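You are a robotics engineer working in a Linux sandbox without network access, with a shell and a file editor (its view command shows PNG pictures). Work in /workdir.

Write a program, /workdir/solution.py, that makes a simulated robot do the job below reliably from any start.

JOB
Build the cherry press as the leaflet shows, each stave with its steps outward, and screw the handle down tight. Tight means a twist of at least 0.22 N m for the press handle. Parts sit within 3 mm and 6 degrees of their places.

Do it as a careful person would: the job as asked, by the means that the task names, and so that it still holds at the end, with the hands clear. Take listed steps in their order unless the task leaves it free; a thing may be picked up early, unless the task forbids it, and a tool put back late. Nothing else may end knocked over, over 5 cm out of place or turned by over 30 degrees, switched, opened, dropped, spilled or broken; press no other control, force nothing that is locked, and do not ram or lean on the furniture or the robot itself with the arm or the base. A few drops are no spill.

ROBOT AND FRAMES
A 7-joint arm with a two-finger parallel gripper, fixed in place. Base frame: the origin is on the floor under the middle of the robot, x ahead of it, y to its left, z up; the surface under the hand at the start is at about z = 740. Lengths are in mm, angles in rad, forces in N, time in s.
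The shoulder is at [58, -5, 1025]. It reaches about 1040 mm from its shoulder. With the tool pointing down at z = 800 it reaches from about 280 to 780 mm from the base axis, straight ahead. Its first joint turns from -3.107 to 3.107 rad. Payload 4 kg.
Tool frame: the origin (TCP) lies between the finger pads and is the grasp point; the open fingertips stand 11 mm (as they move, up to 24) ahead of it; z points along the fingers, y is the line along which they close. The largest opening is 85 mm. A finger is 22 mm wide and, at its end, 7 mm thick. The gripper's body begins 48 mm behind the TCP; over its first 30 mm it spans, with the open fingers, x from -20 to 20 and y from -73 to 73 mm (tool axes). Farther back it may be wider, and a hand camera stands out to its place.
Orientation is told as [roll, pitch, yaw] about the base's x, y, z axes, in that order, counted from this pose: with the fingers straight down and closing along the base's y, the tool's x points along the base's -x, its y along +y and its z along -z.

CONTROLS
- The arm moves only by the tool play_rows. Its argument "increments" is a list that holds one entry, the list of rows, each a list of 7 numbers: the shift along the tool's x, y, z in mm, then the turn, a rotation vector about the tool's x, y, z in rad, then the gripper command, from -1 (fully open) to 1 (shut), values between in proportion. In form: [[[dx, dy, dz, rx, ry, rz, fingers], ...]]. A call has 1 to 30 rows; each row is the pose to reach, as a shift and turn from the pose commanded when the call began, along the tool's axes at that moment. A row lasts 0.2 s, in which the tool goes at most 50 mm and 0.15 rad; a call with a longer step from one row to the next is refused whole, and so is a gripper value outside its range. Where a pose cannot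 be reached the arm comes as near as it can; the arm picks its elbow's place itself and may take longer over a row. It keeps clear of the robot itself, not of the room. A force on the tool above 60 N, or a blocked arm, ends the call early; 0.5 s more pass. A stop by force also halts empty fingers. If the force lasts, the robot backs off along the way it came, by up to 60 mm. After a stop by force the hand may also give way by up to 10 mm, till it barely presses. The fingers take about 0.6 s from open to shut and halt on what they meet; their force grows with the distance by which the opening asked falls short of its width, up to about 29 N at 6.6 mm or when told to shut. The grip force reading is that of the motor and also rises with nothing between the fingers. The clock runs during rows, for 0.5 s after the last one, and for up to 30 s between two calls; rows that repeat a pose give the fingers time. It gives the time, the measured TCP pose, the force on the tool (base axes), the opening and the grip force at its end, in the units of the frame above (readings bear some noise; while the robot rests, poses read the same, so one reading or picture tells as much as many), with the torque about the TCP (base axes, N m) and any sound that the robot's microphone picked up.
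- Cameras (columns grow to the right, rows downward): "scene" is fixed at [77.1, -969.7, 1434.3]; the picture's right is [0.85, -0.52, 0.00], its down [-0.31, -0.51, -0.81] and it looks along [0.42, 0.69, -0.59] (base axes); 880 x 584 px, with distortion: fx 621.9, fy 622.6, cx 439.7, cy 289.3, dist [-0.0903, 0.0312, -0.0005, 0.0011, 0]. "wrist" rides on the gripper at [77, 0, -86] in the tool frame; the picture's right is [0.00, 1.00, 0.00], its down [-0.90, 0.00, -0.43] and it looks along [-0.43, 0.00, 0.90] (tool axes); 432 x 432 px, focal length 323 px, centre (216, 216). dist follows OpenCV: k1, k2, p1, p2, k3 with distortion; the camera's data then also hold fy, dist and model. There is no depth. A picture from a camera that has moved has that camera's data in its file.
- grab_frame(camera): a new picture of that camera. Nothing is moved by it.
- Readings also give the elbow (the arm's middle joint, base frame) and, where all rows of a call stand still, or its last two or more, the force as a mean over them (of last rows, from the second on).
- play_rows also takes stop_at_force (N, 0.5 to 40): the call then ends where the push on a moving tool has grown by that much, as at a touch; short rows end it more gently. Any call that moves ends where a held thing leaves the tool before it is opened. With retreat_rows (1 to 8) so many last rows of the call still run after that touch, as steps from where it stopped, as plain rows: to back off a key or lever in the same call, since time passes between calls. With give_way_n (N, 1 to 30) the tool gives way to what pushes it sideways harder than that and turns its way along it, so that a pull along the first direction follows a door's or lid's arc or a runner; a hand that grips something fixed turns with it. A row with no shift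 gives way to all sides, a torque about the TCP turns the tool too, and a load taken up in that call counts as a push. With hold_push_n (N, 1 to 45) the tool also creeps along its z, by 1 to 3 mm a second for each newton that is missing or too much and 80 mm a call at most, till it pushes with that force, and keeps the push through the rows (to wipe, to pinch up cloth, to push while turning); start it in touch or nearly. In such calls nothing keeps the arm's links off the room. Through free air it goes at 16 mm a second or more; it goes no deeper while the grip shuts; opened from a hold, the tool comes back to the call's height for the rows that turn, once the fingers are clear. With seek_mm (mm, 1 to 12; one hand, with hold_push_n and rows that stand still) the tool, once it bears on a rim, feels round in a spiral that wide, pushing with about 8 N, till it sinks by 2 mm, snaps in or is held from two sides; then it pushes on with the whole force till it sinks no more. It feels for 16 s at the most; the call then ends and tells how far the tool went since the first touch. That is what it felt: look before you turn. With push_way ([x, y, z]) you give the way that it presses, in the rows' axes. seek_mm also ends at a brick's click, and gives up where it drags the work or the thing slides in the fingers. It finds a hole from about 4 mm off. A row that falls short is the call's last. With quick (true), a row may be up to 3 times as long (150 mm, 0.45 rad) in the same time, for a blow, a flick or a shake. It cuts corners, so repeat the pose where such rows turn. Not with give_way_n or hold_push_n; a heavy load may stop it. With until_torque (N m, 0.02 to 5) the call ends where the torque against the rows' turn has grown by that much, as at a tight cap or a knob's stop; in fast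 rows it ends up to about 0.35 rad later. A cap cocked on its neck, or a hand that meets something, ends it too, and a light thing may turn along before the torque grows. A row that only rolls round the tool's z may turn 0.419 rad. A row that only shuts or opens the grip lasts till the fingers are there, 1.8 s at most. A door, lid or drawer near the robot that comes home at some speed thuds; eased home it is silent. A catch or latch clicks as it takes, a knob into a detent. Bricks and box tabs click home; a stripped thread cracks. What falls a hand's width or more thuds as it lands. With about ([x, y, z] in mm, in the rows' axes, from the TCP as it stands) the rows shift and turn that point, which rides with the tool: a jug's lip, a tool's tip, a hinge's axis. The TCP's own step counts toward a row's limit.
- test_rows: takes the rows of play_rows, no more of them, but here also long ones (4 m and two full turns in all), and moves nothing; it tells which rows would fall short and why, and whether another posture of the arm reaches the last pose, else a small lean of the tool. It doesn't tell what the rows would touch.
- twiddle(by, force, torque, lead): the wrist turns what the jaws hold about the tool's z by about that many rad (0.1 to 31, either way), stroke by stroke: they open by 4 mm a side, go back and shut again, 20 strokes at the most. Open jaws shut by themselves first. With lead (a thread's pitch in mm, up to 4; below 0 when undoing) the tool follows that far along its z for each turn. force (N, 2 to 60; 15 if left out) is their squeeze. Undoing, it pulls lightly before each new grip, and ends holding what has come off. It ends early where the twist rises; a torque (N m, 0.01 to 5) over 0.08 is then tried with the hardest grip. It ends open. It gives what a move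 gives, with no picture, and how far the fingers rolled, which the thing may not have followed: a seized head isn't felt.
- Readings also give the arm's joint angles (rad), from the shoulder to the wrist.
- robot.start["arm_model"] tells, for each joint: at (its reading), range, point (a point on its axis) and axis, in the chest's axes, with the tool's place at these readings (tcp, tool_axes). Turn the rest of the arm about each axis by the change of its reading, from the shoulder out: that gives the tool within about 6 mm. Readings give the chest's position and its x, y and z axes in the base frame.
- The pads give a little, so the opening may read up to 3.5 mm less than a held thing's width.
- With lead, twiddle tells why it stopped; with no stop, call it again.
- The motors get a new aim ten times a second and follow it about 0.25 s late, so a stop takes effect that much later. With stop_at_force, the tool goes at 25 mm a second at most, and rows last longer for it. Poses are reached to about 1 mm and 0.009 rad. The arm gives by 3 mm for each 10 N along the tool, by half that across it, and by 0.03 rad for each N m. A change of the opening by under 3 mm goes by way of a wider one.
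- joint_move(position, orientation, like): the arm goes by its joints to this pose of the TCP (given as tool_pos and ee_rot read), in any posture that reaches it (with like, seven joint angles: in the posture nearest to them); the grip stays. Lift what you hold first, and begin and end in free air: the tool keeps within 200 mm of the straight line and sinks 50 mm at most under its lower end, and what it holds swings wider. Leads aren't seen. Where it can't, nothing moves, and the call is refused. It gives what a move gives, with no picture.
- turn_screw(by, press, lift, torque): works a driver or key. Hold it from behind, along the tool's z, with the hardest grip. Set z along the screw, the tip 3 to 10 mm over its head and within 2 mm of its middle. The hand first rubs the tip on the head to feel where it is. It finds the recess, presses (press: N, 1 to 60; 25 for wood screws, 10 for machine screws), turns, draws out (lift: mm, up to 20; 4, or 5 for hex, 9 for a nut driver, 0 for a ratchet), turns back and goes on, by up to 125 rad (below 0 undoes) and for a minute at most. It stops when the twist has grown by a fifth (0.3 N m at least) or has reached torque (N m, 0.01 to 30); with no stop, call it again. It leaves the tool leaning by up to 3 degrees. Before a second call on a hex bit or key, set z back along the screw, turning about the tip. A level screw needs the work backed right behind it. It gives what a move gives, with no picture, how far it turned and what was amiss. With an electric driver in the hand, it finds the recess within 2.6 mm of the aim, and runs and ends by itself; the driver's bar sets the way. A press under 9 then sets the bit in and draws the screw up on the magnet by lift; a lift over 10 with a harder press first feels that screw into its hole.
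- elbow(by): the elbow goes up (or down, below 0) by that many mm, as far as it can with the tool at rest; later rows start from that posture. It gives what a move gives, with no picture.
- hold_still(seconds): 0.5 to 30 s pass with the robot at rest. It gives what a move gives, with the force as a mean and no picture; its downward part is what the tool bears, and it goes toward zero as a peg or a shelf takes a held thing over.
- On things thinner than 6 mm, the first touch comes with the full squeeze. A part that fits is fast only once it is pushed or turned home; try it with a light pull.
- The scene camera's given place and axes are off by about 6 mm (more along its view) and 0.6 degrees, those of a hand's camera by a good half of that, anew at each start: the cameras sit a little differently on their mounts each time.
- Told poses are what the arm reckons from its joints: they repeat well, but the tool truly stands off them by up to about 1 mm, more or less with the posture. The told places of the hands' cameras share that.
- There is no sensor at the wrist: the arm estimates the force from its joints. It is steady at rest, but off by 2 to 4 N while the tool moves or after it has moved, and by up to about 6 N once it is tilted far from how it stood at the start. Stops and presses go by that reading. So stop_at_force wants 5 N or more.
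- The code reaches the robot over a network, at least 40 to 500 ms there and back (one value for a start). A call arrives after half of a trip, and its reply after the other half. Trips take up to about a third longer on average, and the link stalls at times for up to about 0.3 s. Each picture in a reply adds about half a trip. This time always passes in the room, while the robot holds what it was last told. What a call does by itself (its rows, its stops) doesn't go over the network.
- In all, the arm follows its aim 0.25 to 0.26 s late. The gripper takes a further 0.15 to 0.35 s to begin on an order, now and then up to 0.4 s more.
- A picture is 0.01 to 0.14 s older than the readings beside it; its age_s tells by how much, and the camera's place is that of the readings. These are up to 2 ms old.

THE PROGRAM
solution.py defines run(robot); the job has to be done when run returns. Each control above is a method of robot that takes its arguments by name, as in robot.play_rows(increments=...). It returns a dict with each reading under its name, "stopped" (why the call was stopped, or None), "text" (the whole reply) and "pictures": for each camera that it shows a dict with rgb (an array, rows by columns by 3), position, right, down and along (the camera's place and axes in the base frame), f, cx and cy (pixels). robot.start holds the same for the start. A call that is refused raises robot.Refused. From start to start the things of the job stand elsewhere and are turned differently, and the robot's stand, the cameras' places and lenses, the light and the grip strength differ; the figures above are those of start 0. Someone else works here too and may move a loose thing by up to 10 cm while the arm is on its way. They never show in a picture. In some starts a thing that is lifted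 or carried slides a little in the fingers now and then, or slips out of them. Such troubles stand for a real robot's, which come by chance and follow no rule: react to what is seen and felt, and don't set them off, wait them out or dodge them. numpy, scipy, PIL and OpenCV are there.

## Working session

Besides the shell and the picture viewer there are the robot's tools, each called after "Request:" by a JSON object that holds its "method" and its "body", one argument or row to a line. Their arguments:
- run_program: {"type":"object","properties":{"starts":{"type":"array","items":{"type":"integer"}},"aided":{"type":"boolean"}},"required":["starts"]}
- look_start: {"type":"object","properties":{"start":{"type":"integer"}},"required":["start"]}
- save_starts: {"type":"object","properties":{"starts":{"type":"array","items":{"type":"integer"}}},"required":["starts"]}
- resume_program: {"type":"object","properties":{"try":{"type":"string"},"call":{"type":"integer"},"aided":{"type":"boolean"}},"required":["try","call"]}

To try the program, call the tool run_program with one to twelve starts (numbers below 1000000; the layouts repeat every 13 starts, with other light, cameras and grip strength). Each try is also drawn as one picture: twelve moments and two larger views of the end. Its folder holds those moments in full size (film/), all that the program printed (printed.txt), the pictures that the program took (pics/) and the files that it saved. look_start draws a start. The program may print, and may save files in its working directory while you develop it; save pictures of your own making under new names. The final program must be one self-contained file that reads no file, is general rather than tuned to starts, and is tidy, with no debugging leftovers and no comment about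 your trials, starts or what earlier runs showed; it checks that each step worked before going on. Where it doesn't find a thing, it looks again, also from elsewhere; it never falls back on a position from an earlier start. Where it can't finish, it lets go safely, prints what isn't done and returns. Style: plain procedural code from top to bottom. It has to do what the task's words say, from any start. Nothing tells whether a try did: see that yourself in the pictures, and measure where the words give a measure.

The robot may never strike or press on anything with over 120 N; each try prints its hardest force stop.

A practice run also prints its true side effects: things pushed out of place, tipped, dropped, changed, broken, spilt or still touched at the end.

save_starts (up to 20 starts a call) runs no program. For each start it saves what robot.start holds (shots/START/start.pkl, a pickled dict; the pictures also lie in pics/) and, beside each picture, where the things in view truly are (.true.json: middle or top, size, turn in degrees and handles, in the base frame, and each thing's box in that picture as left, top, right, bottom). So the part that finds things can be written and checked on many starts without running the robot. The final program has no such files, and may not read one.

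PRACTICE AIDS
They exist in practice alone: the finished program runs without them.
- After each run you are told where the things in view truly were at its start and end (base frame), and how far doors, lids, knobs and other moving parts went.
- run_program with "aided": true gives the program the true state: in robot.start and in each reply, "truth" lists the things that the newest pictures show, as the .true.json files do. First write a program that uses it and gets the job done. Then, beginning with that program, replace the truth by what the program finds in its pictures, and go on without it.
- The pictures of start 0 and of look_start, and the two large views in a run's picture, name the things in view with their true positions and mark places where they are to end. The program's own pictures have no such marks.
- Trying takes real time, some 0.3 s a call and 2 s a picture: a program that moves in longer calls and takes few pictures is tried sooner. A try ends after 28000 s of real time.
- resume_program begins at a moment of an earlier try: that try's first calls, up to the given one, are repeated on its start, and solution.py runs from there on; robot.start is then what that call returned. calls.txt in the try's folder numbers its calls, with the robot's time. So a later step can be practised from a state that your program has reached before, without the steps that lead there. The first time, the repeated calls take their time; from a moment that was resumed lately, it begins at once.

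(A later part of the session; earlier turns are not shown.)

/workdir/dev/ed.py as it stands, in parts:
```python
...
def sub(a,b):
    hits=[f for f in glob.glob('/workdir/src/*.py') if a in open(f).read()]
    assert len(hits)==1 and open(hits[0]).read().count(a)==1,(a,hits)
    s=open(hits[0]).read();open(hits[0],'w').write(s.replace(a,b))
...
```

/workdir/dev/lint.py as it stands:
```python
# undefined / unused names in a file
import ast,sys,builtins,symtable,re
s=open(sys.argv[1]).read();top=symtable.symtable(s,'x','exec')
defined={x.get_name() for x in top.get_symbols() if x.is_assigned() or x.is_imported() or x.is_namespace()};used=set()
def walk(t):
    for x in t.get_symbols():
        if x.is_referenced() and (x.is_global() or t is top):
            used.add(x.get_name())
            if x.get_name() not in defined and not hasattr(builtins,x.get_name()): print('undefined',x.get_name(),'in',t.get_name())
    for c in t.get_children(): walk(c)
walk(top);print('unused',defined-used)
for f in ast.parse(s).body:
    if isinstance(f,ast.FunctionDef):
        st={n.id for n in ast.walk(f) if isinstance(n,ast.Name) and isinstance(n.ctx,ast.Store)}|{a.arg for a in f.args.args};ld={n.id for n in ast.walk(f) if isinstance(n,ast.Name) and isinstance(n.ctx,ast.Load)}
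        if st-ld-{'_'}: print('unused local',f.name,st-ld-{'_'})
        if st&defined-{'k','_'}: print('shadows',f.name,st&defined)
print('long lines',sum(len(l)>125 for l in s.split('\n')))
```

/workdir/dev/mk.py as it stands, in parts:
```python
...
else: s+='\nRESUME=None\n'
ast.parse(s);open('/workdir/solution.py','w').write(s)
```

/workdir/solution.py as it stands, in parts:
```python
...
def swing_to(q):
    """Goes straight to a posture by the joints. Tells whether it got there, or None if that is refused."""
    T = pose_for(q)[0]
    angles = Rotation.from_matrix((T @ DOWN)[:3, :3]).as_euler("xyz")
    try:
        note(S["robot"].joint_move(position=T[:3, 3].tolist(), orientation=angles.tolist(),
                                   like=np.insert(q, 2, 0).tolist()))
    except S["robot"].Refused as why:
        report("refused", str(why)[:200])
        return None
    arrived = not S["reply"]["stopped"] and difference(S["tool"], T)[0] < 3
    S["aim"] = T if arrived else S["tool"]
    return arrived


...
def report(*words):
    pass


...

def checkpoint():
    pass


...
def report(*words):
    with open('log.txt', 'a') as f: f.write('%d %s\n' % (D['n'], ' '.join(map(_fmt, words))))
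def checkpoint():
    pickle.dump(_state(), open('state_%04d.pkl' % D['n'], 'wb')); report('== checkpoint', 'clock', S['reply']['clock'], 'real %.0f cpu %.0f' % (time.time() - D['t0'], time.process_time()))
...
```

```bash
cd /workdir && cat > dev/final.py <<'EOF'
#!/usr/bin/env python3
# builds the final solution.py from src: strips report()/checkpoint()
import glob,ast,re,sys
s=''.join(open(f).read() for f in sorted(glob.glob('/workdir/src/*.py')))
lines=s.split('\n');drop=set();tree=ast.parse(s)
def isdev(n): return isinstance(n,ast.Expr) and isinstance(n.value,ast.Call) and getattr(n.value.func,'id','') in('report','checkpoint')
for n in ast.walk(tree):
    if isinstance(n,ast.FunctionDef) and n.name in('report','checkpoint'): drop|=set(range(n.lineno-1,n.end_lineno+2))
    if isdev(n): drop|=set(range(n.lineno-1,n.end_lineno))
    for f in('body','orelse'):
        b=getattr(n,f,None)
        if isinstance(b,list) and b and all(map(isdev,b)): print('EMPTY BODY at',n.lineno,lines[n.lineno-1])
s='\n'.join(l for k,l in enumerate(lines) if k not in drop).replace('.Refused as why:','.Refused:')
ast.parse(s);open(sys.argv[1] if len(sys.argv)>1 else '/workdir/solution.py','w').write(s)
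EOF
python3 dev/final.py /tmp/final.py && python3 dev/lint.py /tmp/final.py && wc /tmp/final.py && grep -n "report\|checkpoint" /tmp/final.py; awk 'length>125' /tmp/final.py | wc -l; cat src/60_finding.py
```

```text
unused {'run'}
shadows find_route {'goal'}
shadows grips_of {'around'}
unused local rule_for_rack {'way'}
unused local rule_for_table {'hold', 'way'}
unused local rule_for_plunger {'hold', 'way'}
unused local rule_for_spindle {'hold', 'way'}
unused local rule_for_handle {'hold'}
long lines 7
  2249  14302 108101 /tmp/final.py
7

# ---------------------------------------------------------------- finding things

# For each kind: its colour, and the ways it can rest on the table, the usual one first.
UPRIGHT, OVER, ON_SIDE = np.eye(4), turn(x=PI), turn(x=PI / 2)
STEPS_UP = frame((0, 1, 0), (0, 0, 1), (1, 0, 0))
COLOUR = {"pan": "red", "rack": "pale", "plunger": "oak", "wide hoop": "black", "narrow hoop": "rim",
          "handle": "red", "block": "walnut", "stave": "oak", "collar": "brass"}
RESTS = {"stave": [STEPS_UP, turn(y=0.09) @ OVER @ STEPS_UP, ON_SIDE @ STEPS_UP, inverse(ON_SIDE) @ STEPS_UP],
         "plunger": [UPRIGHT, turn(y=PI / 2 + 0.31), OVER], "handle": [UPRIGHT, ON_SIDE, OVER],
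         "block": [UPRIGHT, ON_SIDE, turn(y=PI / 2)], "collar": [UPRIGHT, ON_SIDE]}
GOOD = dict.fromkeys(COLOUR, 0.74) | {"narrow hoop": 0.62, "wide hoop": 0.68}  # share of edges in a sure fit
REVERSIBLE = ("wide hoop", "narrow hoop", "block", "collar")
KIT = ["plunger", "wide hoop", "narrow hoop", "handle"] + ["block"] * 2 + ["stave"] * 8 + ["collar"]


def ramp(value, low, high):
    return np.clip((value - low) / (high - low), 0, 1)


def colour_map(view, name):
    """1 where a picture shows this colour, 0 elsewhere."""
    if "maps" not in view:
        r, g, b = np.moveaxis(cv2.GaussianBlur(view["rgb"], (0, 0), 0.8) + 3, -1, 0)
        warm, yellow, light = r / g, g / b, view["tones"][..., 0]
        tint = np.array([r - g, g - b - 0.035 * (r + g + b)]) / (r + g + b)
        hue, vivid = heading(tint) / DEG, np.hypot(*tint)
        nearby = cv2.medianBlur(np.clip(light, 0, 255).astype(np.uint8), 15) + 8.0
        green = ramp(warm, 0.97, 0.93) * ramp(yellow, 1.06, 1.12) * ramp(yellow, 1.6, 1.5) * ramp(g, 235, 220)
        maps = dict(green=green, red=ramp(np.abs(hue), 24, 16) * ramp(vivid, 0.05, 0.09) * ramp(r - g, 28, 42),
                    oak=ramp(hue, 24, 32) * ramp(hue, 68, 58) * ramp(vivid, 0.03, 0.055),
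                    walnut=ramp(warm, 1.05, 1.12) * ramp(r - g, 55, 42) * ramp(yellow, 1.55, 1.4) * ramp(g, 135, 115),
                    pale=ramp(warm, 0.94, 0.98) * ramp(warm, 1.2, 1.13) * ramp(yellow, 1.25, 1.17) * ramp(g, 90, 120),
                    black=ramp(light / nearby, 0.85, 0.7) * ramp(warm, 1.2, 1.1),
                    brass=(1 - green) * ramp(warm, 1.42, 1.3) * np.maximum(ramp(yellow, 1.35, 1.6), ramp(g, 185, 205)),
                    rim=ramp(np.abs(light + 8 - nearby) / nearby, 0.03, 0.12) * ramp(warm, 1.2, 1.1))
        view["maps"] = {key: (value * 255).astype(np.uint8) for key, value in maps.items()}
    return view["maps"][name].astype(np.float32) / 255


@functools.cache
def patches_of(kind):
    """Convex sets of points that together cover a part."""
    model = model_of(kind)
    if not kind.endswith("hoop"):
        return model["corners"]
    ring = np.vstack(SHAPES[kind]()[0][1])
    return model["corners"][1:] + [ring[np.abs(wrap(heading(ring.T) - k * PI / 16)) < 0.1] for k in range(32)]


def cover(view, items, grow=0):
    """The pixels of a view that these things take up."""
    mask = np.zeros(view["rgb"].shape[:2], np.uint8)
    for item in items:
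        for patch in item["model"]["corners"] if item["kind"] == "hand" else patches_of(item["kind"]):
            pixels, seen = project(view, apply(item["pose"], patch))
            if seen.any() or item["kind"] in ("hand", "rack"):
                corners = cv2.convexHull((np.clip(pixels, -4000, 4000) * 8).astype(np.int32))
                cv2.fillConvexPoly(mask, corners, 1, shift=3)
    return cv2.dilate(mask, np.ones((2 * grow + 1,) * 2, np.uint8)) > 0


def grid_over(centre, half, step, height=0.0):
    """A square of points over the table; its rows run along x."""
    ticks = np.arange(-round(half / step), round(half / step) + 1) * step
    return np.stack(np.broadcast_arrays(ticks + centre[0], ticks[:, None] + centre[1], TABLE + height), -1)


def laid(kind, rest, place, yaw, lift=0.0):
    """The pose of a part that rests on the table in some way, with its middle over a place."""
    model = model_of(kind)
    T = shift(place[0], place[1], TABLE) @ turn(z=yaw) @ rest @ shift(*-model["middle"])
    return shift(z=lift - lowest(model, T)) @ T


@functools.cache
def stencil(kind, rest, yaw):
    """A part's section at a telling height, plus inside and minus just outside, and that height."""
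    model = model_of(kind)
    T = laid(kind, RESTS.get(kind, [UPRIGHT])[rest], (0, 0), yaw)
    height = {("pan", 0): 60, ("rack", 0): 17, ("plunger", 0): 14, ("handle", 0): 24, ("handle", 2): 8,
              ("plunger", 2): 95, ("plunger", 1): 28}.get((kind, rest), apply(T, model["middle"])[2] - TABLE)
    grid = grid_over((0, 0), length(apply(T, model["hull"])[:, :2]).max() + 8, 2, 5 if kind == "stave" else height)
    depth = distance_to(model, apply(inverse(T), grid.reshape(-1, 3))).reshape(grid.shape[:2])
    inside = ndimage.binary_fill_holes(ndimage.binary_closing(depth < 1, iterations=6)) if kind == "pan" else depth < 1
    outside = ndimage.binary_dilation(inside, iterations=4) & ~ndimage.binary_dilation(inside)
    return (inside / inside.sum() - (0.5 if kind == "stave" else 0.9) * outside / outside.sum()).astype(np.float32), height


def likely_places(kind, rest, views, centre, half, known, count):
    """The places and turns at which a part's colour best fits its outline, leaving out the known things."""
    shape, height = stencil(kind, rest, 0.0)
    grid = grid_over(centre, half + len(shape), 2, height)
    total, looks = np.zeros((2, *grid.shape[:2]), np.float32)
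    for view in views:
        camera = inverse(camera_of(view))
        lens = np.array([[view["focal"][0], 0, view["centre"][0]], [0, view["focal"][1], view["centre"][1]], [0, 0, 1]])
        warp = lens @ np.c_[2 * camera[:3, :2], apply(camera, grid[0, 0])]
        weight = np.where(cover(view, known, 2), 0.1, 1).astype(np.float32) * ~cover(view, fingers_in(view), 6)
        shown = np.dstack([colour_map(view, COLOUR[kind]) * np.where(weight == 1, 1, 0.3 * weight), weight])
        shown = cv2.warpPerspective(shown, warp, grid.shape[:2], flags=cv2.INTER_LINEAR | cv2.WARP_INVERSE_MAP)
        shown *= (grid @ camera[2, :3] + camera[2, 3] > 0)[..., None]
        total, looks = total + shown[..., 0], looks + shown[..., 1]
    share = total / (looks + 0.05)
    allowed = (inside_table(grid) > -5) & (np.abs(grid[..., :2] - centre[:2]).max(-1) <= half)
    allowed &= length(grid[..., :2] - S["shoulder"][:2]) < 985
    span = 360 if kind == "pan" or (kind, rest) in (("plunger", 1), ("handle", 1)) else 180
    yaws = [0.0] if kind in ("plunger", "collar") and rest != 1 else np.arange(0, span, 7.5) * DEG
    scores = np.array([cv2.filter2D(share, -1, stencil(kind, rest, yaw)[0]) * allowed for yaw in yaws])
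    best, turns, places = scores.max(0), scores.argmax(0), []
    while len(places) < count and best.max() > max(0.2, 0.6 * scores.max()):
        cell = np.unravel_index(best.argmax(), best.shape)
        places.append((grid[cell], yaws[turns[cell]]))
        best[length(grid - grid[cell]) < 30] = 0
    return places


def views_of(point, views, count):
    """The views that show a point best."""
    def worth(view):
        pixel, seen = project(view, point)
        hidden = not seen or cover(view, fingers_in(view), 15)[int(pixel[1]), int(pixel[0])]
        return length(camera_of(view)[:3, 3] - point) + 4 * max(0, np.abs(pixel - 216).max() - 160) + 1000 * hidden
    return [view for view in sorted(views, key=worth)[:count] if project(view, point)[1]]


def judge(item, views, others):
    """Notes how well a thing's pose explains the views: a merit for comparing poses, and shares from 0 to 1."""
    seen, due = support(item, views, others)
    colour, good, bad, area = COLOUR[item["kind"]], 0.0, 0.0, 0.0
    near = [other for other in others if other is not item and length(middle_of(other) - middle_of(item)) < 250]
    alike = [other for other in near if COLOUR[other["kind"]] == colour]
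    for view in views:
        pixels = np.argwhere(cover(view, [item]) & ~cover(view, alike + fingers_in(view)))
        step = 1 + len(pixels) // 700
        rows, columns = pixels[::step][trace([item] + near, *rays_through(view, pixels[::step, ::-1]))[1] < 1].T
        good += step * colour_map(view, colour)[rows, columns].sum()
        bad += 0 if item["kind"] in SHINY else step * colour_map(view, "green")[rows, columns].sum()
        area += step * len(rows)
    item.update(merit=1.6 * seen - 0.6 * due + (good - 2 * bad) / 60, edges=seen / (due + 5), colour=good / (area + 50))
    return item


def stave_guesses(place, yaw):
    """Flat or on edge, either way round, level or propped up at one end."""
    slopes = [(0, 0), (0, 16), (0.24, 0), (-0.24, 0)]
    return [laid("stave", turn(y=pitch) @ rest, place, yaw + flip, lift)
            for k, rest in enumerate(RESTS["stave"]) for pitch, lift in slopes[:4 if k < 2 else 1] for flip in (0, PI)]


def is_real(item):
    """Tells whether a judged fit is good enough to be believed."""
    return item["edges"] > (0.2 if item["kind"] == "pan" else 0.42) and item["colour"] > (0.1 if item["edges"] > 0.7 else 0.3)


def best_fit(kind, guesses, views, others, firmness):
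    """Fits a part from several first guesses and gives the best outcome."""
    places = np.array(guesses)[:, :2, 3]
    near = [other for other in others if length(middle_of(other)[:2] - places).min() < other["model"]["radius"] + 150]
    items = [thing(kind, T) for T in guesses]
    coarse = max(5.0, 2400 / length(camera_of(views[0])[:3, 3] - middle_of(items[0])))
    for spans, keep in (((coarse, 0.6 * coarse), 5), ((4, 2.5), 1)):
        for item in items:
            fit([item], views, spans, firmness, near)
        items = sorted((judge(item, views, near) for item in items), key=lambda item: -item["merit"])[:keep]
    if kind == "stave":
        for axis in np.eye(3):
            items.append(thing(kind, items[0]["pose"] @ about((0, 7, 53.5), turn(*axis * PI))))
            fit(items[-1:], views, (0.8 * coarse, 4, 2.5), firmness, near)
            judge(items[-1], views, near)
    return max(items, key=lambda item: item["merit"])


def find_lugs(hoop, views, others):
    """Turns a fitted hoop about its axis to where its lugs show best."""
    lugs = build(SHAPES[hoop["kind"]]()[1:])
    poses = [hoop["pose"] @ turn(z=angle * DEG) for angle in np.arange(0, 180, 1.5)]
    hoop["pose"] = max(poses, key=lambda pose: support(hoop | dict(model=lugs, pose=pose), views)[0])
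    fit([hoop], views, (3, 2), FLAT, others)


def bed_down(item, views, others):
    """Gives a freely fitted part its exact resting pose where it is close to one."""
    kind, T = item["kind"], item["pose"]
    for rest in RESTS.get(kind, [UPRIGHT]):
        spin = T @ inverse(rest)
        if tilt_of(spin) < 6 * DEG:
            flat = thing(kind, laid(kind, rest, middle_of(item), heading(spin[:, 0])))
            if abs(middle_of(flat)[2] - middle_of(item)[2]) < 3:
                fit([flat], views, (3, 2), FLAT, others)
                if kind.endswith("hoop"):
                    find_lugs(flat, views, others)
                if judge(flat, views, others)["edges"] > item["edges"] - 0.03:
                    item.update(flat)
    return item


def find(kind, views, centre, half, known):
    """Looks for one more part of a kind within a square on the table."""
    found = []
    for k, rest in enumerate(RESTS.get(kind, [UPRIGHT])):
        if kind == "stave" and k % 2:
            continue
        for place, yaw in likely_places(kind, k, views, centre, half, known, 3):
            best = views_of(place, views, 3)
            if len(best) < 2:
                continue
            if kind == "stave":
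                item = best_fit(kind, stave_guesses(place, yaw), best, known, FREE)
            else:
                flips = [np.eye(4), OVER] if kind == "handle" else [np.eye(4)]
                item = best_fit(kind, [laid(kind, flip @ rest, place, yaw) for flip in flips], best, known, FLAT)
                if item["edges"] < GOOD[kind] and kind not in ("pan", "rack"):
                    propped = [laid(kind, rest, place, yaw, lift) for lift in (0, 9, 18)]
                    item = max(item, best_fit(kind, propped, best, known, FREE), key=lambda each: each["merit"])
            if is_real(item):
                found.append(bed_down(item, best, known))
                if item["edges"] > GOOD[kind]:
                    return item
    return max(found, key=lambda item: item["edges"], default=None)


def evidence(kind, view, known):
    """For every third pixel: how much it speaks for one more part of a kind, and the depth of the known things."""
    shown, items = cv2.blur(colour_map(view, COLOUR[kind]), (3, 3))[::3, ::3], known + fingers_in(view)
    depth, owner, _ = trace(items, *rays_through(view, 3 * np.argwhere(shown > -1)[:, ::-1]))
    alike = [COLOUR.get(item["kind"], "black") == COLOUR[kind] or kind.endswith("hoop") for item in items] + [False]
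    alike = ndimage.binary_dilation(np.array(alike)[owner].reshape(shown.shape))
    worth = np.where(alike, 0 if kind.endswith("hoop") else 0.5 * shown - 0.4, 2 * shown - 1)
    return np.dstack([worth, np.minimum(depth, 3000).reshape(shown.shape)]).astype(np.float32)


def vote(points, views, maps):
    """How much the views speak for each row of points belonging to the part that is looked for."""
    total = -np.clip(TABLE - points[..., 2], 0, 5)
    for view, chart in zip(views, maps):
        pixels, seen = project(view, points)
        worth, depth = np.moveaxis(sample(chart, pixels / 3), -1, 0)
        camera = camera_of(view)
        total += worth * (seen & ((points - camera[:3, 3]) @ camera[:3, 2] < depth + 2))
    return total.mean(1)


def odd_guesses(kind, views, centre, half, known):
    """Poses of any tilt in which a part would best cover the unexplained patches of its colour."""
    random, model, maps = np.random.default_rng(0), model_of(kind), [evidence(kind, view, known) for view in views]
    body = random.choice(skin_of(kind), 50) - model["middle"]
    spots = random.uniform((-half, -half, 0), (half, half, 1), (30000, 3))
    spots = np.c_[spots[:, :2] + centre[:2], TABLE + 3 + 200 * spots[:, 2] ** 2]
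    spots = np.tile(spots[np.argsort(-vote(spots[:, None], views, maps))[:100]], (15, 1))
    axes = Rotation.random(len(spots), 0).as_matrix()
    places = spots - np.einsum("nij,nj->ni", axes, random.choice(body, len(spots)))
    scores = np.full(len(spots), -99.0)
    for step in range(120):
        size = 0.5 * 0.98 ** step * random.random((len(places), 1))
        new_axes = Rotation.from_rotvec(size * random.normal(size=places.shape)).as_matrix() @ axes
        new_places = places + 25 * size * random.normal(size=places.shape)
        new_scores = vote(new_places[:, None] + body @ new_axes.transpose(0, 2, 1), views, maps)
        better = new_scores > scores
        axes[better], places[better], scores[better] = new_axes[better], new_places[better], new_scores[better]
        if step % 24 == 23:
            best = np.argsort(-scores)[:len(scores) // 2]
            axes, places, scores = axes[best], places[best], scores[best]
    guesses = []
    for R, place in zip(axes[scores > max(0.1, 0.6 * scores[0])], places):
        T = frame(*R.T, place) @ shift(*-model["middle"])
        if all(distance_to(model, apply(inverse(other) @ T, body + model["middle"])).max() > 7 for other in guesses):
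            guesses.append(T)
    if kind == "stave":
        return [T @ about(model["middle"], turn(z=k * PI / 2) @ flip)
                for T in guesses[:3] for k in range(4) for flip in (UPRIGHT, OVER)] + guesses[3:8]
    return guesses[:8]


def find_anyhow(kind, views, centre, half, known):
    """Looks for a part that may also lean on something, or have fallen into the pan or into its place."""
    found = [find(kind, views, centre, half, known)]
    if found[0] is None or found[0]["edges"] < GOOD[kind]:
        guesses = odd_guesses(kind, views, centre, half, known)
        if kind in REVERSIBLE:
            guesses = [T if T[2, 2] > 0 else T @ about(model_of(kind)["middle"], OVER) for T in guesses]
        if length((centre - S["pan"]["pose"][:3, 3])[:2]) < half:
            guesses += [target["pose"] for target in press_goals(kind)[:6]]
        if guesses:
            found.append(bed_down(best_fit(kind, guesses, views, known, FREE), views, known))
    found = [item for item in found if item and is_real(item)]
    return max(found, key=lambda item: item["merit"], default=None)


def table_points(views):
    """Points where the views show the table top."""
    grid = grid_over((0, 0), 1500, 10)
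    for view in views:
        if "votes" not in view:
            pixels, seen = project(view, grid)
            votes = np.where((colour_map(view, "green") > 0.9) & (view["rgb"][..., 1] > 70), 3, -2)
            view["votes"] = seen * sample((votes * ~cover(view, fingers_in(view), 6)).astype(np.float32), pixels)
    green = ndimage.binary_opening(sum(view["votes"] for view in views) > 0, iterations=2)
    labels, count = ndimage.label(ndimage.binary_dilation(green, iterations=6))
    return grid[green & (labels == 1 + np.argmax(ndimage.sum(green, labels, np.arange(1, count + 2))))][:, :2]


def map_table(views):
    corners = cv2.boxPoints(cv2.minAreaRect(table_points(views).astype(np.float32))).astype(float)
    S["outline"], S["table middle"] = ConvexHull(corners).equations, corners.mean(0)
    S["table half"] = np.abs(corners - corners.mean(0)).max()


def map_clutter(views):
    """Points on the tall things that are not part of the kit, on fences around the table, and on the robot's stand."""
    grid = grid_over(S["table middle"], S["table half"] + 260, 10, 4)
    free, strange = np.zeros((2, *grid.shape[:2]), bool)
    greens = [cv2.erode(colour_map(view, "green"), np.ones((3, 3))) for view in views]
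    for view, green in zip(views, greens):
        pixels, seen = project(view, grid)
        free |= seen & (sample(green, pixels) > 0.9)
        strange |= seen & (sample(cover(view, S["things"] + fingers_in(view), 4).astype(np.float32), pixels) == 0)
    kit = np.vstack([apply(item["pose"], skin_of(item["kind"]))[::5, :2] for item in S["things"]])
    strange &= cKDTree(kit).query(grid[..., :2], distance_upper_bound=15)[0] > 14
    labels = ndimage.label(ndimage.binary_opening(strange & ~free & (inside_table(grid) > 25), np.ones((4, 4))))[0]
    columns = grid[labels > 0][:, None] + np.arange(0, 300, 10)[:, None] * [0, 0, 1]
    solid = np.ones(columns.shape[:2], bool)
    for view, green in zip(views, greens if len(columns) else []):
        pixels, seen = project(view, columns)
        solid &= ~(seen & (sample(green, pixels) > 0.9))
    block = np.zeros((*labels.shape, solid.shape[1]), bool)
    block[labels > 0] = np.logical_and.accumulate(solid, 1)
    block &= np.isin(labels, labels[block[..., 7]])[..., None]
    row, column, level = np.nonzero(block & ~ndimage.binary_erosion(block, border_value=1))
    beyond = grid[::2, ::2, :2] @ S["outline"][:, :2].T + S["outline"][:, 2]
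    front = S["outline"][:, 2].argmax()
    margin = np.where(S["outline"][:, :2] @ S["outline"][front, :2] < -0.5, 0, 220)
    beyond = np.delete(beyond - margin, front, -1).max(-1) + 999 * (beyond[..., front] > 0)
    fence = grid[::2, ::2][np.abs(beyond - 10) < 10][:, None] + np.arange(0, 500, 25)[:, None] * [0, 0, 1]
    stand = lathe([(140, z) for z in np.arange(TABLE, TABLE + 200, 25)], 40)
    points = np.vstack([grid[row, column] + 10 * level[:, None] * [0, 0, 1], fence.reshape(-1, 3),
                        stand + (40, 0, 0), stand * (1, 1.15, 1) - (40, 0, 0)])
    S["clutter"] = points[length(points - S["shoulder"]) < 1150]


def survey_pose(bearing, far):
    radius, lean = (690, 0.68) if far else (400, 0.42)
    return shift(*S["shoulder"][:2]) @ turn(z=bearing) @ shift(radius, 0, 1075) @ turn(y=PI - lean) @ turn(z=PI)


def survey(offset=0.0):
    """A picture of the scene camera, then pictures from high over all of the table that the arm can reach."""
    views, visited = [scene_view()], set()
    while True:
        ground = table_points(views) - S["shoulder"][:2]
        wanted = []
        for step, far in itertools.product(range(-7, 8), (False, True)):
            spot = (830 if far else 470) * turn(z=step * 0.34 + offset)[:2, 0]
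            if (step, far) not in visited and (step == 0 or np.sum(length(ground - spot) < 130) > 40):
                wanted.append((step, far))
        if not wanted:
            return views
        step, far = min(wanted, key=lambda stop: (stop[0], stop[1] == stop[0] % 2))
        visited.add((step, far))
        if travel(survey_pose(step * 0.34 + offset, far)):
            views.append(snapshot())
```

```bash
cd /workdir && cat src/70_grasps.py src/75_pushes.py; cat /tmp/dry.txt
```

```text
# ---------------------------------------------------------------- choosing grasps

LEANS = (-60, -50, -40, -32, -25, -20, -10, 0, 10, 20, 25, 32, 40, 50, 60)
MOVE, DEAD_END = 2.5, 20.0  # the costs of one more move, and of a stop from which no way leads on


def grip(name, axes, width, face, spots):
    """A way to hold a part: the pads close along y of these axes on a face (x0, x1, z0, z1), best at one of the spots."""
    x, z = np.meshgrid(np.arange(face[0] + 0.5, face[1]), np.arange(face[2] + 0.5, face[3]))
    spread = [np.linspace(a + 3, b - 3, int((b - a) / 17) + 2) if b - a > 20 else [(a + b) / 2] for a, b in (face[:2], face[2:])]
    return dict(name=name, axes=axes, width=width, spots=spots, anywhere=list(itertools.product(*spread)),
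                face=np.c_[x.ravel(), 0 * x.ravel(), z.ravel()], flat=min(x.shape) > 4,
                full=min(face[1] - face[0], 12) * min(face[3] - face[2], 14))


@functools.cache
def grips_of(kind):
    around = [turn(z=angle * DEG) for angle in range(0, 180, 15)]
    if kind == "stave":
        return [grip("width", turn(z=PI / 2), 34, (0, 11.5, 11, 100), [(6, 66), (6, 54), (6, 42), (6, 26), (5, 84)]),
                grip("top", shift(y=5), 10, (-14, 14, 76, 103), [(0, 95), (-3, 95), (3, 95)]),
                grip("middle", shift(y=7), 14, (-14, 14, 31, 76), [(0, 62), (0, 50)])]
    if kind.endswith("hoop"):
        r = 66.5 if kind == "wide hoop" else 62.5
        return ([grip("lug", turn(z=angle), 6.8, (r, r + 24, 0, 16), [(r + 14, 8), (r + 16.5, 8), (r + 19, 8)])
                 for angle in (0, PI)]
                + [grip("wall", turn(z=angle * DEG) @ shift(y=r - 2), 4.5, (-6, 6, 0, 16), [(0, 8)])
                   for angle in range(0, 360, 30)])
    if kind == "plunger":
        return [grip("stem", axes, 38, (-2, 2, 20, 100), [(0, 91), (0, 94.5), (0, 60)]) for axes in around]
    if kind == "block":
        return [grip("width", UPRIGHT, 36, (-42, 42, 0, 16), [(0, 8), (-20, 8), (20, 8)]),
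                grip("faces", shift(z=8) @ ON_SIDE, 16, (-42, 42, -18, 18), [(0, 0), (-25, 0), (25, 0)])]
    if kind == "collar":
        return ([grip("rim", axes, 34, (-2, 2, 0, 12), [(0, 6)]) for axes in around]
                + [grip("faces", shift(z=6) @ ON_SIDE, 12, (-14, 14, -14, 14), [(0, 0)])])
    bar = [shift(z=24.3) @ turn(x=angle * DEG) for angle in range(0, 180, 15)]
    return ([grip("hub", UPRIGHT, 30, (-2, 2, 0, 32), [(0, 17)])]
            + [grip("askew", turn(z=angle * DEG), 30, (-2, 2, 0, 32), [(0, 17)]) for angle in (-22.5, 22.5)]
            + [grip("bar", axes, 9.6, (-47, 47, -2, 2), [(-31, 0), (31, 0)]) for axes in bar])


def grasps_of(item, awkward=False):
    """The ways in which the arm could reach a part's grips over the bare table, with a cost for each.

    The awkward ones hold it anywhere on a face, with just the fingertips if need be.
    """
    grasps, floor = [], lowest(item["model"], item["pose"])
    floor += 2 if floor < 4 else 3.2
    for way in grips_of(item["kind"]):
        axes = item["pose"] @ way["axes"]
        across, tip, face = axes[:3, 1], fingertip(way["width"]), apply(axes, way["face"])
        if abs(across[2]) > 0.72:
            continue
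        down = unit(across * across[2] - [0, 0, 1])
        spots = [(x, z, 8, 0.25 * rank) for rank, (x, z) in enumerate(way["spots"])]
        if awkward:
            spots = [(x, z, depth, 2) for x, z in way["anywhere"] for depth in (7, 1)]
        for side, (x, z, depth, cost), lean in itertools.product((1, -1), spots, LEANS):
            T = frame(np.cross(side * across, down), side * across, down, apply(axes, (x, 0, z)))
            T = T @ turn(y=lean * DEG) @ shift(z=depth - tip)
            T = shift(*down * max(0, floor - hand_height(T, way["width"])) / down[2]) @ T
            q = joints_for(T)
            if q is None:
                continue
            local = apply(inverse(T), face)
            bearing = np.sum((np.abs(local[:, 0]) < 11) & (local[:, 2] < tip) & (local[:, 2] > tip - 37)) / way["full"]
            if bearing > 0.3:
                cost += 3 * max(0, 0.9 - bearing) + strain(q) + (lean / 60) ** 4 + 2 * abs(across[2])
                cost += 6 * sum(gap < 10 and angle < 0.3 for gap, angle in (difference(T, P) for P in item.get("missed", [])))
                grasps.append(dict(way=way, tool=T, posture=q, hold=inverse(T) @ item["pose"], cost=cost))
    return sorted(grasps, key=lambda grasp: grasp["cost"])


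def leniency():
    """Margins are 1 mm less once a part is held, so that a slight change of its hold does not upset the plan."""
    return 1.0 if S["held"] else 0.0


def way_out(T, opening, cloud, room):
    """A clear shift by which the open hand can leave a pose, and come to it."""
    up, back, inward = np.array([0, 0, 1.0]), -T[:3, 2], np.r_[unit((S["shoulder"] - T[:3, 3])[:2]), 0]
    for far, way in itertools.product((45, 32), (up + back, back, up, up + back + inward, up + inward)):
        poses = [shift(*unit(way) * step) @ T for step in np.linspace(far + 4, 8, 5)]
        if all(joints_for(P, 0.05 + 0.03 * leniency()) is not None and hand_gap(P, opening, cloud, 5) >= room for P in poses):
            return far * unit(way)
    return None


def hand_fits(T, width, cloud, own, widest):
    """An opening and a way out that keep the hand clear of everything around a grip, or None."""
    less = leniency()
    if (hand_gap(T, width + 2, own, 5) < -0.7 - less or arm_gap(joints_for(T, 0.1), cloud) < 10 - 4 * less
            or hand_gap(T, width, cloud, 5) < 1.5 - less):
        return None
    for spare, room in ((widest, 3), (min(widest, 13), 2.5), (8, 1.5), (5.5, 0.8 - less)):
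        if hand_gap(T, width + spare, cloud, 5) >= room:
            way = way_out(T, width + spare, np.vstack([cloud, own]), min(room, 1.5))
            if way is not None:
                return dict(opening=width + spare, way=way, cost=0 if room > 2 else 3 / max(room, 0.8))
    return None


def lift_path(item, T, cloud):
    """Shifts that take a part up from where it lies, first drawing it out from under the pan if need be."""
    away = np.r_[unit((middle_of(item) - S["pan"]["pose"][:3, 3])[:2]), 0]
    inward = np.r_[unit((S["shoulder"] - T[:3, 3])[:2]), 0]
    up, touch = np.array([0, 0, 1.0]), min(0, gap_to(item["model"], item["pose"], cloud, 5) - 1)
    paths = [[45 * up], [20 * up, 45 * up + 15 * inward]]
    paths += [[h * up, h * up + far * way, 50 * up + far * way]
              for far in (25, 50, 85, 125) for h in (21, 5) for way in (away, unit(-T[:3, 2] * (1, 1, 0)))]
    for path in paths:
        steps = np.vstack([np.linspace(a, b, int(length(b - a) / 12) + 2)[1:] for a, b in zip([0 * up] + path, path)])
        if all(joints_for(shift(*d) @ T) is not None and hand_gap(shift(*d) @ T, 30, cloud, 5) > 0
               and gap_to(item["model"], shift(*d) @ item["pose"], cloud, 5) > min(touch, -2.5 if d[2] < 22 else 0)
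               for d in steps):
            return path
    return None


def check_grasp(item, grasp, cloud):
    """Tells whether a grasp can be made among the other things without pinching any of them, and notes how."""
    if "lift" not in grasp:
        T, width = grasp["tool"], grasp["way"]["width"]
        beside = np.abs(apply(inverse(T), cloud)) - (11, width / 2 + 3, fingertip(width))
        spare = length(np.maximum(beside, 0)).min(initial=99)
        entry = spare > 1.5 and hand_fits(T, width, cloud, apply(item["pose"], skin_of(item["kind"])), 20)
        grasp["lift"] = entry and lift_path(item, T, cloud)
        if entry:
            grasp["entry"] = dict(entry, cost=entry["cost"] + 0.4 * max(0, 9 - spare))
    return bool(grasp["lift"])


def goal(seat, drop, rule, fixture, onward=()):
    """A place for a part, in a fixture's axes: it is let down into it by drop; rule prices the ways of holding it.

    From a place that is only a stop on the way, the part has to go on to one of the onward goals.
    """
    target = dict(seat=seat, pose=fixture["pose"] @ seat if fixture else seat, drop=drop, rule=rule, fixture=fixture)
    return dict(target, onward=onward) if onward else dict(target, later=0)


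def onward_cost(kind, target, cloud):
    """What it takes to go on from a stop."""
    if "later" not in target:
        item = thing(kind, target["pose"])
        plan = plan_move(item, grasps_of(item), target["onward"], cloud)
        target["later"] = min(plan["cost"] + MOVE if plan else 99, DEAD_END + tilt_of(target["pose"]))
    return target["later"]


def around(cloud, point):
    """The points that the hand or forearm might touch while it works at a place."""
    return cloud[(np.abs(cloud[:, :2] - point[:2]).max(1) < 170 + 2 * (cloud[:, 2] - TABLE))]


def delivery_cost(way, hold, target, start):
    """The cost of bringing a part that is held like this from a posture to a goal, or None where that is out of reach."""
    lean = np.arccos(min(1, max(-1, -hold[2, :3] @ target["pose"][2, :3])))
    cost = target["rule"](way, hold, lean) if lean < 78 * DEG else None
    if cost is None:
        return None
    T = target["pose"] @ inverse(hold)
    low = joints_for(T, 0.03 * leniency())
    high = None if low is None else joints_for(shift(z=target["drop"] + 25) @ T, 0.03 * leniency())
    if way["name"] == "hub" and target["fixture"] and high is not None:
        cost += max(0, 1 - low[5])  # the wrist needs room to turn
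    return None if high is None else cost + strain(low) + strain(high) + 0.15 * length(low - start)


def check_delivery(kind, way, hold, target, cloud):
    """How the hand gets away again after bringing a part to a goal, or None where it has no room."""
    T = target["pose"] @ inverse(hold)
    if hand_height(T, way["width"]) < -1:
        return None
    if "near" not in target:
        target["near"] = around(cloud, target["pose"][:3, 3])
    for z in np.arange(8, target["drop"] + 25, 12):
        if hand_gap(shift(z=z) @ T, way["width"], target["near"], 5) < 1.5 - leniency():
            return None
    leave = hand_fits(T, way["width"], target["near"], apply(target["pose"], skin_of(kind)), 14)
    return leave and dict(leave, cost=leave["cost"] + onward_cost(kind, target, cloud))


def plan_move(item, grasps, goals, cloud, limit=99.0):
    """The cheapest grasp and goal that take a part from where it is to one of the goals in one go."""
    near, pairs, usable = around(cloud, middle_of(item)), [], 0
    for grasp in grasps:
        if len(goals) > 30 and (usable > 40 or not check_grasp(item, grasp, near)):
            continue
        usable += 1
        for target in goals:
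            cost = delivery_cost(grasp["way"], grasp["hold"], target, grasp["posture"])
            if cost is not None:
                pairs.append((grasp["cost"] + cost, grasp, target))
    best, checks, hope = dict(cost=limit), 0, 0
    for cost, grasp, target in sorted(pairs, key=lambda pair: pair[0]):
        if cost + hope >= best["cost"] or checks > 200:
            break
        if check_grasp(item, grasp, near) and cost + grasp["entry"]["cost"] + target.get("later", 0) < best["cost"]:
            checks += 1
            leave = check_delivery(item["kind"], grasp["way"], grasp["hold"], target, cloud)
            if leave and cost + grasp["entry"]["cost"] + leave["cost"] < best["cost"]:
                best = dict(cost=cost + grasp["entry"]["cost"] + leave["cost"], grasp=grasp, goal=target, goals=goals)
                hope = min(target["later"], (MOVE + 0.5 if target["fixture"] else 2 * MOVE + 2.5) + 0.05 * checks)
    return best if "grasp" in best else None


# ---------------------------------------------------------------- where the parts belong

STAVE_FOOT = 51.0  # height of a seated stave's tip over the table
THREAD_START, HANDLE_FOOT = 203.5, 194.0  # heights of the handle's underside before and after screwing
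LEAD = 1.5 / (2 * PI)  # of the spindle, mm a radian
TWIST = 0.55  # N m; above the 0.22 asked for by more than the reading's noise


def rule_for_rack(way, hold, lean):
    """Best held with the hand half way over and the tenon in the camera's sight."""
    return (max(0, lean - 45 * DEG) / (22 * DEG)) ** 2 + (1.5 if hold[0, 2] > 0 else 0)


def rule_for_table(way, hold, lean):
    return (lean / (55 * DEG)) ** 4


def rule_for_socket(way, hold, lean):
    """By the top, with the hand leaning aside from the spindle."""
    if way["name"] != "top" or lean > 42 * DEG:
        return None
    return ((lean - 26 * DEG) / (12 * DEG)) ** 2 + (1.5 if hold[0, 2] > 0 else 0)


def rule_for_hoop(way, hold, lean):
    """By a lug, with the hand leaning outward and the camera over the hoop."""
    if way["name"] != "lug" or hold[0, 3] < 0 or hold[0, 2] < 0 or lean > 55 * DEG:
        return None
    return ((lean - 38 * DEG) / (15 * DEG)) ** 2


def rule_for_plunger(way, hold, lean):
    """With the hand leaning aside, because the spindle comes far out of the stem."""
    return ((lean - 26 * DEG) / (12 * DEG)) ** 2 if lean < 45 * DEG else None


def rule_for_spindle(way, hold, lean):
    return (lean / (25 * DEG)) ** 2 if lean < 42 * DEG else None


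def rule_for_handle(way, hold, lean):
    return 0.0 if way["name"] == "hub" and lean < 5 * DEG else None


def rack_goals(cloud):
    """The rack's free slots. From some a stave can go to the pan at once, from others only to a better slot."""
    rack, sockets, goals = S["rack"], press_goals("stave"), []
    above = apply(inverse(rack["pose"]), cloud[cloud[:, 2] > TABLE + 20])[:, :2]
    for (x, y), angle in itertools.product(RACK_SLOTS, (0, PI)):
        if not np.any(np.all(np.abs(above - (x, y)) < (22, 15), 1)):
            goals.append(goal(shift(x, y, 7) @ turn(z=angle) @ shift(y=-9), 11, rule_for_rack, rack, sockets))
    good = [target for target in goals if onward_cost("stave", target, cloud) < DEAD_END]
    return good + [goal(target["seat"], 11, rule_for_rack, rack, good or sockets) for target in goals if target["later"] >= DEAD_END]


def table_goals(item, cloud, onward):
    """Free places well within reach at which a part can be laid down."""
    kind, grid = item["kind"], grid_over(S["table middle"], S["table half"], 15).reshape(-1, 3)
    room = np.minimum(cKDTree(cloud[:, :2]).query(grid[:, :2])[0], inside_table(grid) - 25) - item["model"]["radius"]
    reach = length(grid[:, :2] - S["shoulder"][:2])
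    cost = ((reach - 560) / 130) ** 2 - np.minimum(room, 60) / 40 + length(grid - middle_of(item)) / 350 + 99 * (room < 10)
    rests = RESTS.get(kind, [UPRIGHT])[:1 if kind != "stave" and tilt_of(item["pose"]) < 1 else None]
    goals = []
    for _ in range(4):
        place = grid[cost.argmin()]
        if cost.min() < 50:
            goals += [goal(laid(kind, rest, place, yaw * DEG), 0, rule_for_table, None, onward)
                      for rest in rests for yaw in range(0, 360, 30)]
        cost[length(grid - place) < 80] = 99
    return goals


def plan_for(item):
    """The next move for a loose part: into the press, else into the rack, else to a better place on the table."""
    cloud, plan = cloud_without(item), None
    for awkward in (False, True):
        grasps, goals = grasps_of(item, awkward), press_goals(item["kind"])
        if not any(check_grasp(item, grasp, around(cloud, middle_of(item))) for grasp in grasps):
            continue
        plan = plan_move(item, grasps, goals, cloud)
        if plan is None and item["kind"] == "stave":
            goals = rack_goals(cloud)
            plan = plan_move(item, grasps, goals, cloud, DEAD_END)
        if plan is None or plan["cost"] > (3 if item["kind"] == "stave" else 2) * MOVE + 0.5:
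            plan = plan_move(item, grasps, table_goals(item, cloud, goals), cloud, plan["cost"] if plan else 99) or plan
        if plan:
            break
    return plan


def press_goals(kind):
    """Where the next part of a kind belongs, by the leaflet."""
    pan, done = S["pan"], [item["seat"] for item in built() if item["kind"] == kind]
    if kind == "stave":
        seats = [turn(z=k * PI / 4) @ shift(0, BASKET, STAVE_FOOT) for k in range(0, 8, 2 if len(done) < 4 else 1)]
        return [goal(seat, 11, rule_for_socket, pan) for seat in seats
                if all(difference(seat, other)[0] > 15 for other in done)]
    if kind.endswith("hoop"):
        step = 31 if kind == "wide hoop" else 76
        return [goal(shift(z=STAVE_FOOT + step) @ turn(z=angle), 107 - step, rule_for_hoop, pan) for angle in (0, PI)]
    height = {"plunger": 50, "block": 150 + 16 * len(done), "collar": 182, "handle": THREAD_START}[kind]
    angles = (90 * len(done), 90 * len(done) + 180) if kind == "block" else range(0, 360, 30)
    rule = {"plunger": rule_for_plunger, "handle": rule_for_handle}.get(kind, rule_for_spindle)
    return [goal(shift(z=height) @ turn(z=angle * DEG), SPINDLE_TOP - height, rule, pan) for angle in angles]


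# ---------------------------------------------------------------- pushing a part that cannot be gripped

def pushed(item, point, way, far):
    """The poses that a part goes through on the table as a point of it is pushed along, 5 mm apart."""
    poses, middle = [item["pose"]], middle_of(item)
    for k in range(far // 5):
        arm = (point + 5 * k * way - middle) * (1, 1, 0)
        spin = np.cross(arm, 5 * way)[2] / ((0.55 * item["model"]["radius"]) ** 2 + arm @ arm)
        step = shift(*5 * way) @ about(point + 5 * k * way, turn(z=spin))
        poses.append(step @ poses[-1])
        middle = apply(step, middle)
    return [pose for pose in poses if difference(pose, poses[0])[1] < 62 * DEG]


def push_start(point, way, far, cloud, own):
    """A pose of the shut hand, just behind a point of a part, from which it can push that far, and its cost."""
    bearings = [heading(point - S["shoulder"])]
    if length((point - S["pan"]["pose"][:3, 3])[:2]) < 150:
        bearings += [heading(S["pan"]["pose"][:3, 3] - point), heading(way)]
    for lean, bearing, roll in itertools.product((0, 20, 32, 44, 52, 59), bearings, (0, None, PI / 2, -PI / 2)):
        attitude = turn(z=bearing) @ turn(y=-lean * DEG) @ turn(z=(heading(way) - bearing if roll is None else roll) + PI)
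        for back in (14, 20, 27, 36):
            T = shift(*point - back * way) @ attitude @ DOWN @ shift(z=-fingertip(0))
            T = shift(z=3.5 - hand_height(T, 0)) @ T
            if joints_for(T) is None or apply(T, (0, 0, fingertip(0)))[2] > TABLE + 15:
                break
            if hand_gap(T, 0, own, 5) < 2.5:
                continue
            line = [shift(*way * step) @ T for step in np.arange(0, far + 10, 8)]
            if all(joints_for(P) is not None and hand_gap(P, 0, cloud, 5) > 1.5 for P in line):
                entry = way_out(T, 0, np.vstack([cloud, own]), 1.5)
                if entry is not None:
                    return dict(tool=T, entry=entry, cost=(lean / 50) ** 2)
            break
    return None


def plan_push(item):
    """The push that leaves a part easiest to grip."""
    middle, own = middle_of(item), apply(item["pose"], skin_of(item["kind"]))
    cloud, firm = around(cloud_without(item), middle), around(cloud_without(*loose()), middle)
    options = []
    for angle, share in itertools.product(range(0, 360, 30), (0.12, 0.3, 0.5, 0.7, 0.88)):
        way, aside = turn(z=angle * DEG + heading(item["pose"][:, 2 if item["kind"] == "stave" else 0]))[:3, :2].T
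        lane = own[np.abs(own @ aside - (own @ aside).min() - share * np.ptp(own @ aside)) < 8]
        point = lane[lane @ way < (lane @ way).min() + 2].mean(0)
        poses = pushed(item, point, way, 100)
        gaps = np.array([[gap_to(item["model"], pose, points, 20) for points in (firm, cloud)] for pose in poses])
        jammed = np.logical_or.accumulate(gaps < np.minimum(gaps[0], 0) - 2.5)
        for count in {min(len(poses) - 1, most) for most in (4, 8, 14, 20)}:
            place = apply(poses[count], item["model"]["middle"])
            if not jammed[count, 0] and inside_table(place) > min(45, inside_table(middle)):
                cost = 3 * jammed[count, 1] - gaps[count, 1] / 15 + ((length((place - S["shoulder"])[:2]) - 560) / 150) ** 2
                cost += count / 15 + max(0, 160 - length((place - S["pan"]["pose"][:3, 3])[:2])) / 10
                options.append((cost, point, way, 5 * count, poses[count]))
    best, checks = dict(cost=99), 0
    for cost, point, way, far, pose in sorted(options, key=lambda option: option[0]):
        start = cost < best["cost"] and checks < 60 and push_start(point, way, far, cloud, own)
        if start:
            checks += 1
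            later = thing(item["kind"], pose)
            usable = (grasp for grasp in grasps_of(later) if check_grasp(later, grasp, cloud))
            cost += start["cost"] + DEAD_END / (1 + len(list(itertools.islice(usable, 8)))) - DEAD_END / 9
            if cost < best["cost"]:
                best = dict(start, cost=cost, way=way, far=far, pose=pose)
    return best if "way" in best else None


def nudge(item):
    """Pushes a part along the table with the shut fingers."""
    push = plan_push(item) if lowest(item["model"], item["pose"]) < 10 else None
    report("push", push and (push["cost"], push["way"], push["far"]))
    if push is None:
        return
    T = push["tool"]
    back_out(0)
    if travel(shift(*push["entry"]) @ T):
        if creep([(shift(*8 * unit(push["entry"])) @ T, 5), (T, 3)], 8):
            if creep([(shift(*(push["far"] + 5) * push["way"]) @ T, 5)], 10):
                item["pose"] = push["pose"]
            glide(shift(*-4 * push["way"]) @ S["aim"], 0.3)
        glide(shift(*(push["entry"] + (0, 0, 45)) / 2) @ S["aim"], 0.4)
```

```bash
cd /workdir && awk 'length>120 {print length": "$0}' /tmp/final.py | wc -l; awk 'length>125 {print length": "$0}' /tmp/final.py; sleep 420; cat /tmp/dry.txt
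```

```text
22
126:     return item["edges"] > (0.2 if item["kind"] == "pan" else 0.42) and item["colour"] > (0.1 if item["edges"] > 0.7 else 0.3)
129:         rack = best_fit("rack", [S["rack"]["pose"]], views, things_without(S["rack"]), leeway((1, 1, 0.05), (1e-4, 1e-4, 0.005)))
128:             best = max(filter(None, [best, find(kind, views, middle_of(fixture), 150, others)]), key=lambda item: item["edges"])
129:     spread = [np.linspace(a + 3, b - 3, int((b - a) / 17) + 2) if b - a > 20 else [(a + b) / 2] for a, b in (face[:2], face[2:])]
126:                 cost += 6 * sum(gap < 10 and angle < 0.3 for gap, angle in (difference(T, P) for P in item.get("missed", [])))
126:         if all(joints_for(P, 0.05 + 0.03 * leniency()) is not None and hand_gap(P, opening, cloud, 5) >= room for P in poses):
133:     return good + [goal(target["seat"], 11, rule_for_rack, rack, good or sockets) for target in goals if target["later"] >= DEAD_END]
L0.pkl 0 OK 61s ok ok st>T10 ok st>T9 ok st>T ok ok ok st>T ok wi>P na>T na>P pl>P bl>P bl>P co>P ha>T ha>P
L1.pkl 0 OK 63s st>T9 ok ok ok ok ok ok st>none[909. 347.] [push 5] st>R ok st>none[718. 190.] [push 3] st>T12 st>R8 ok wi>P na>P pl>P bl>P bl>P co>P ha>P
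L11.pkl 0 OK 59s st>T ok st>T10 ok ok ok st>R8 st>P st>T ok ok st>none[487. 667.] [push 1] st>T ok wi>P na>P pl>P bl>P bl>P co>P ha>P
L10.pkl 0 OK 83s st>T ok ok st>T10 ok st>R ok st>T ok st>T8 ok st>none[931. 115.] [push 22] st>none[941. 197.] [push 5] st>T12 ok st>none[923. 130.] [push 9] st>T18 st>R10 ok wi>P na>P pl>P bl>P bl>P co>P ha>P
L12.pkl 0 OK 54s ok st>T10 ok ok st>T11 ok st>T ok ok ok st>none[419. 471.] [push 0] st>T9 ok wi>P na>T na>P pl>P bl>P bl>P co>P ha>P
L2.pkl 0 OK 55s ok ok st>T9 ok st>T9 ok ok st>T ok ok st>none[315. 794.] [push 2] st>T12 ok wi>P na>P pl>P bl>P bl>P co>P ha>P
L3.pkl 0 OK 67s st>T st>P ok st>T ok ok ok st>T8 ok st>none[585. 484.] [push 1] st>T9 ok st>T ok wi>P na>P pl>P bl>P bl>P co>P ha>T ha>P
L4.pkl 0 OK 57s ok st>T st>P st>T ok st>T10 ok ok st>T ok ok ok wi>P na>P pl>P bl>P bl>P co>P ha>P
L5.pkl 0 OK 46s ok ok ok st>T ok ok ok st>T ok st>T9 ok wi>P na>P pl>P bl>P bl>P co>P ha>P
L6.pkl 0 OK 57s st>T ok ok st>T11 ok st>T10 ok ok ok ok st>T10 ok wi>P na>P pl>P bl>P bl>P co>P ha>P
L7.pkl 0 FAIL stave 53s ok ok ok ok ok ok st>none[530. 443.] [push 1] st>T11 ok ok [aside] st>P [aside] st>P [aside] st>P [aside] st>P [aside] st>P [aside] st>P [aside] st>P [aside] st>P [aside] [survey] [survey] [survey]
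L8.pkl 0 OK 46s st>T8 ok ok ok ok st>T ok ok ok ok wi>P na>T na>P pl>T pl>P bl>P bl>P co>P ha>P
L9.pkl 0 OK 67s ok ok st>R8 st>P st>T8 ok st>T ok ok st>T9 ok st>none[417. 761.] [push 2] st>T9 ok wi>T wi>P na>P pl>P bl>P bl>P co>P ha>P
```

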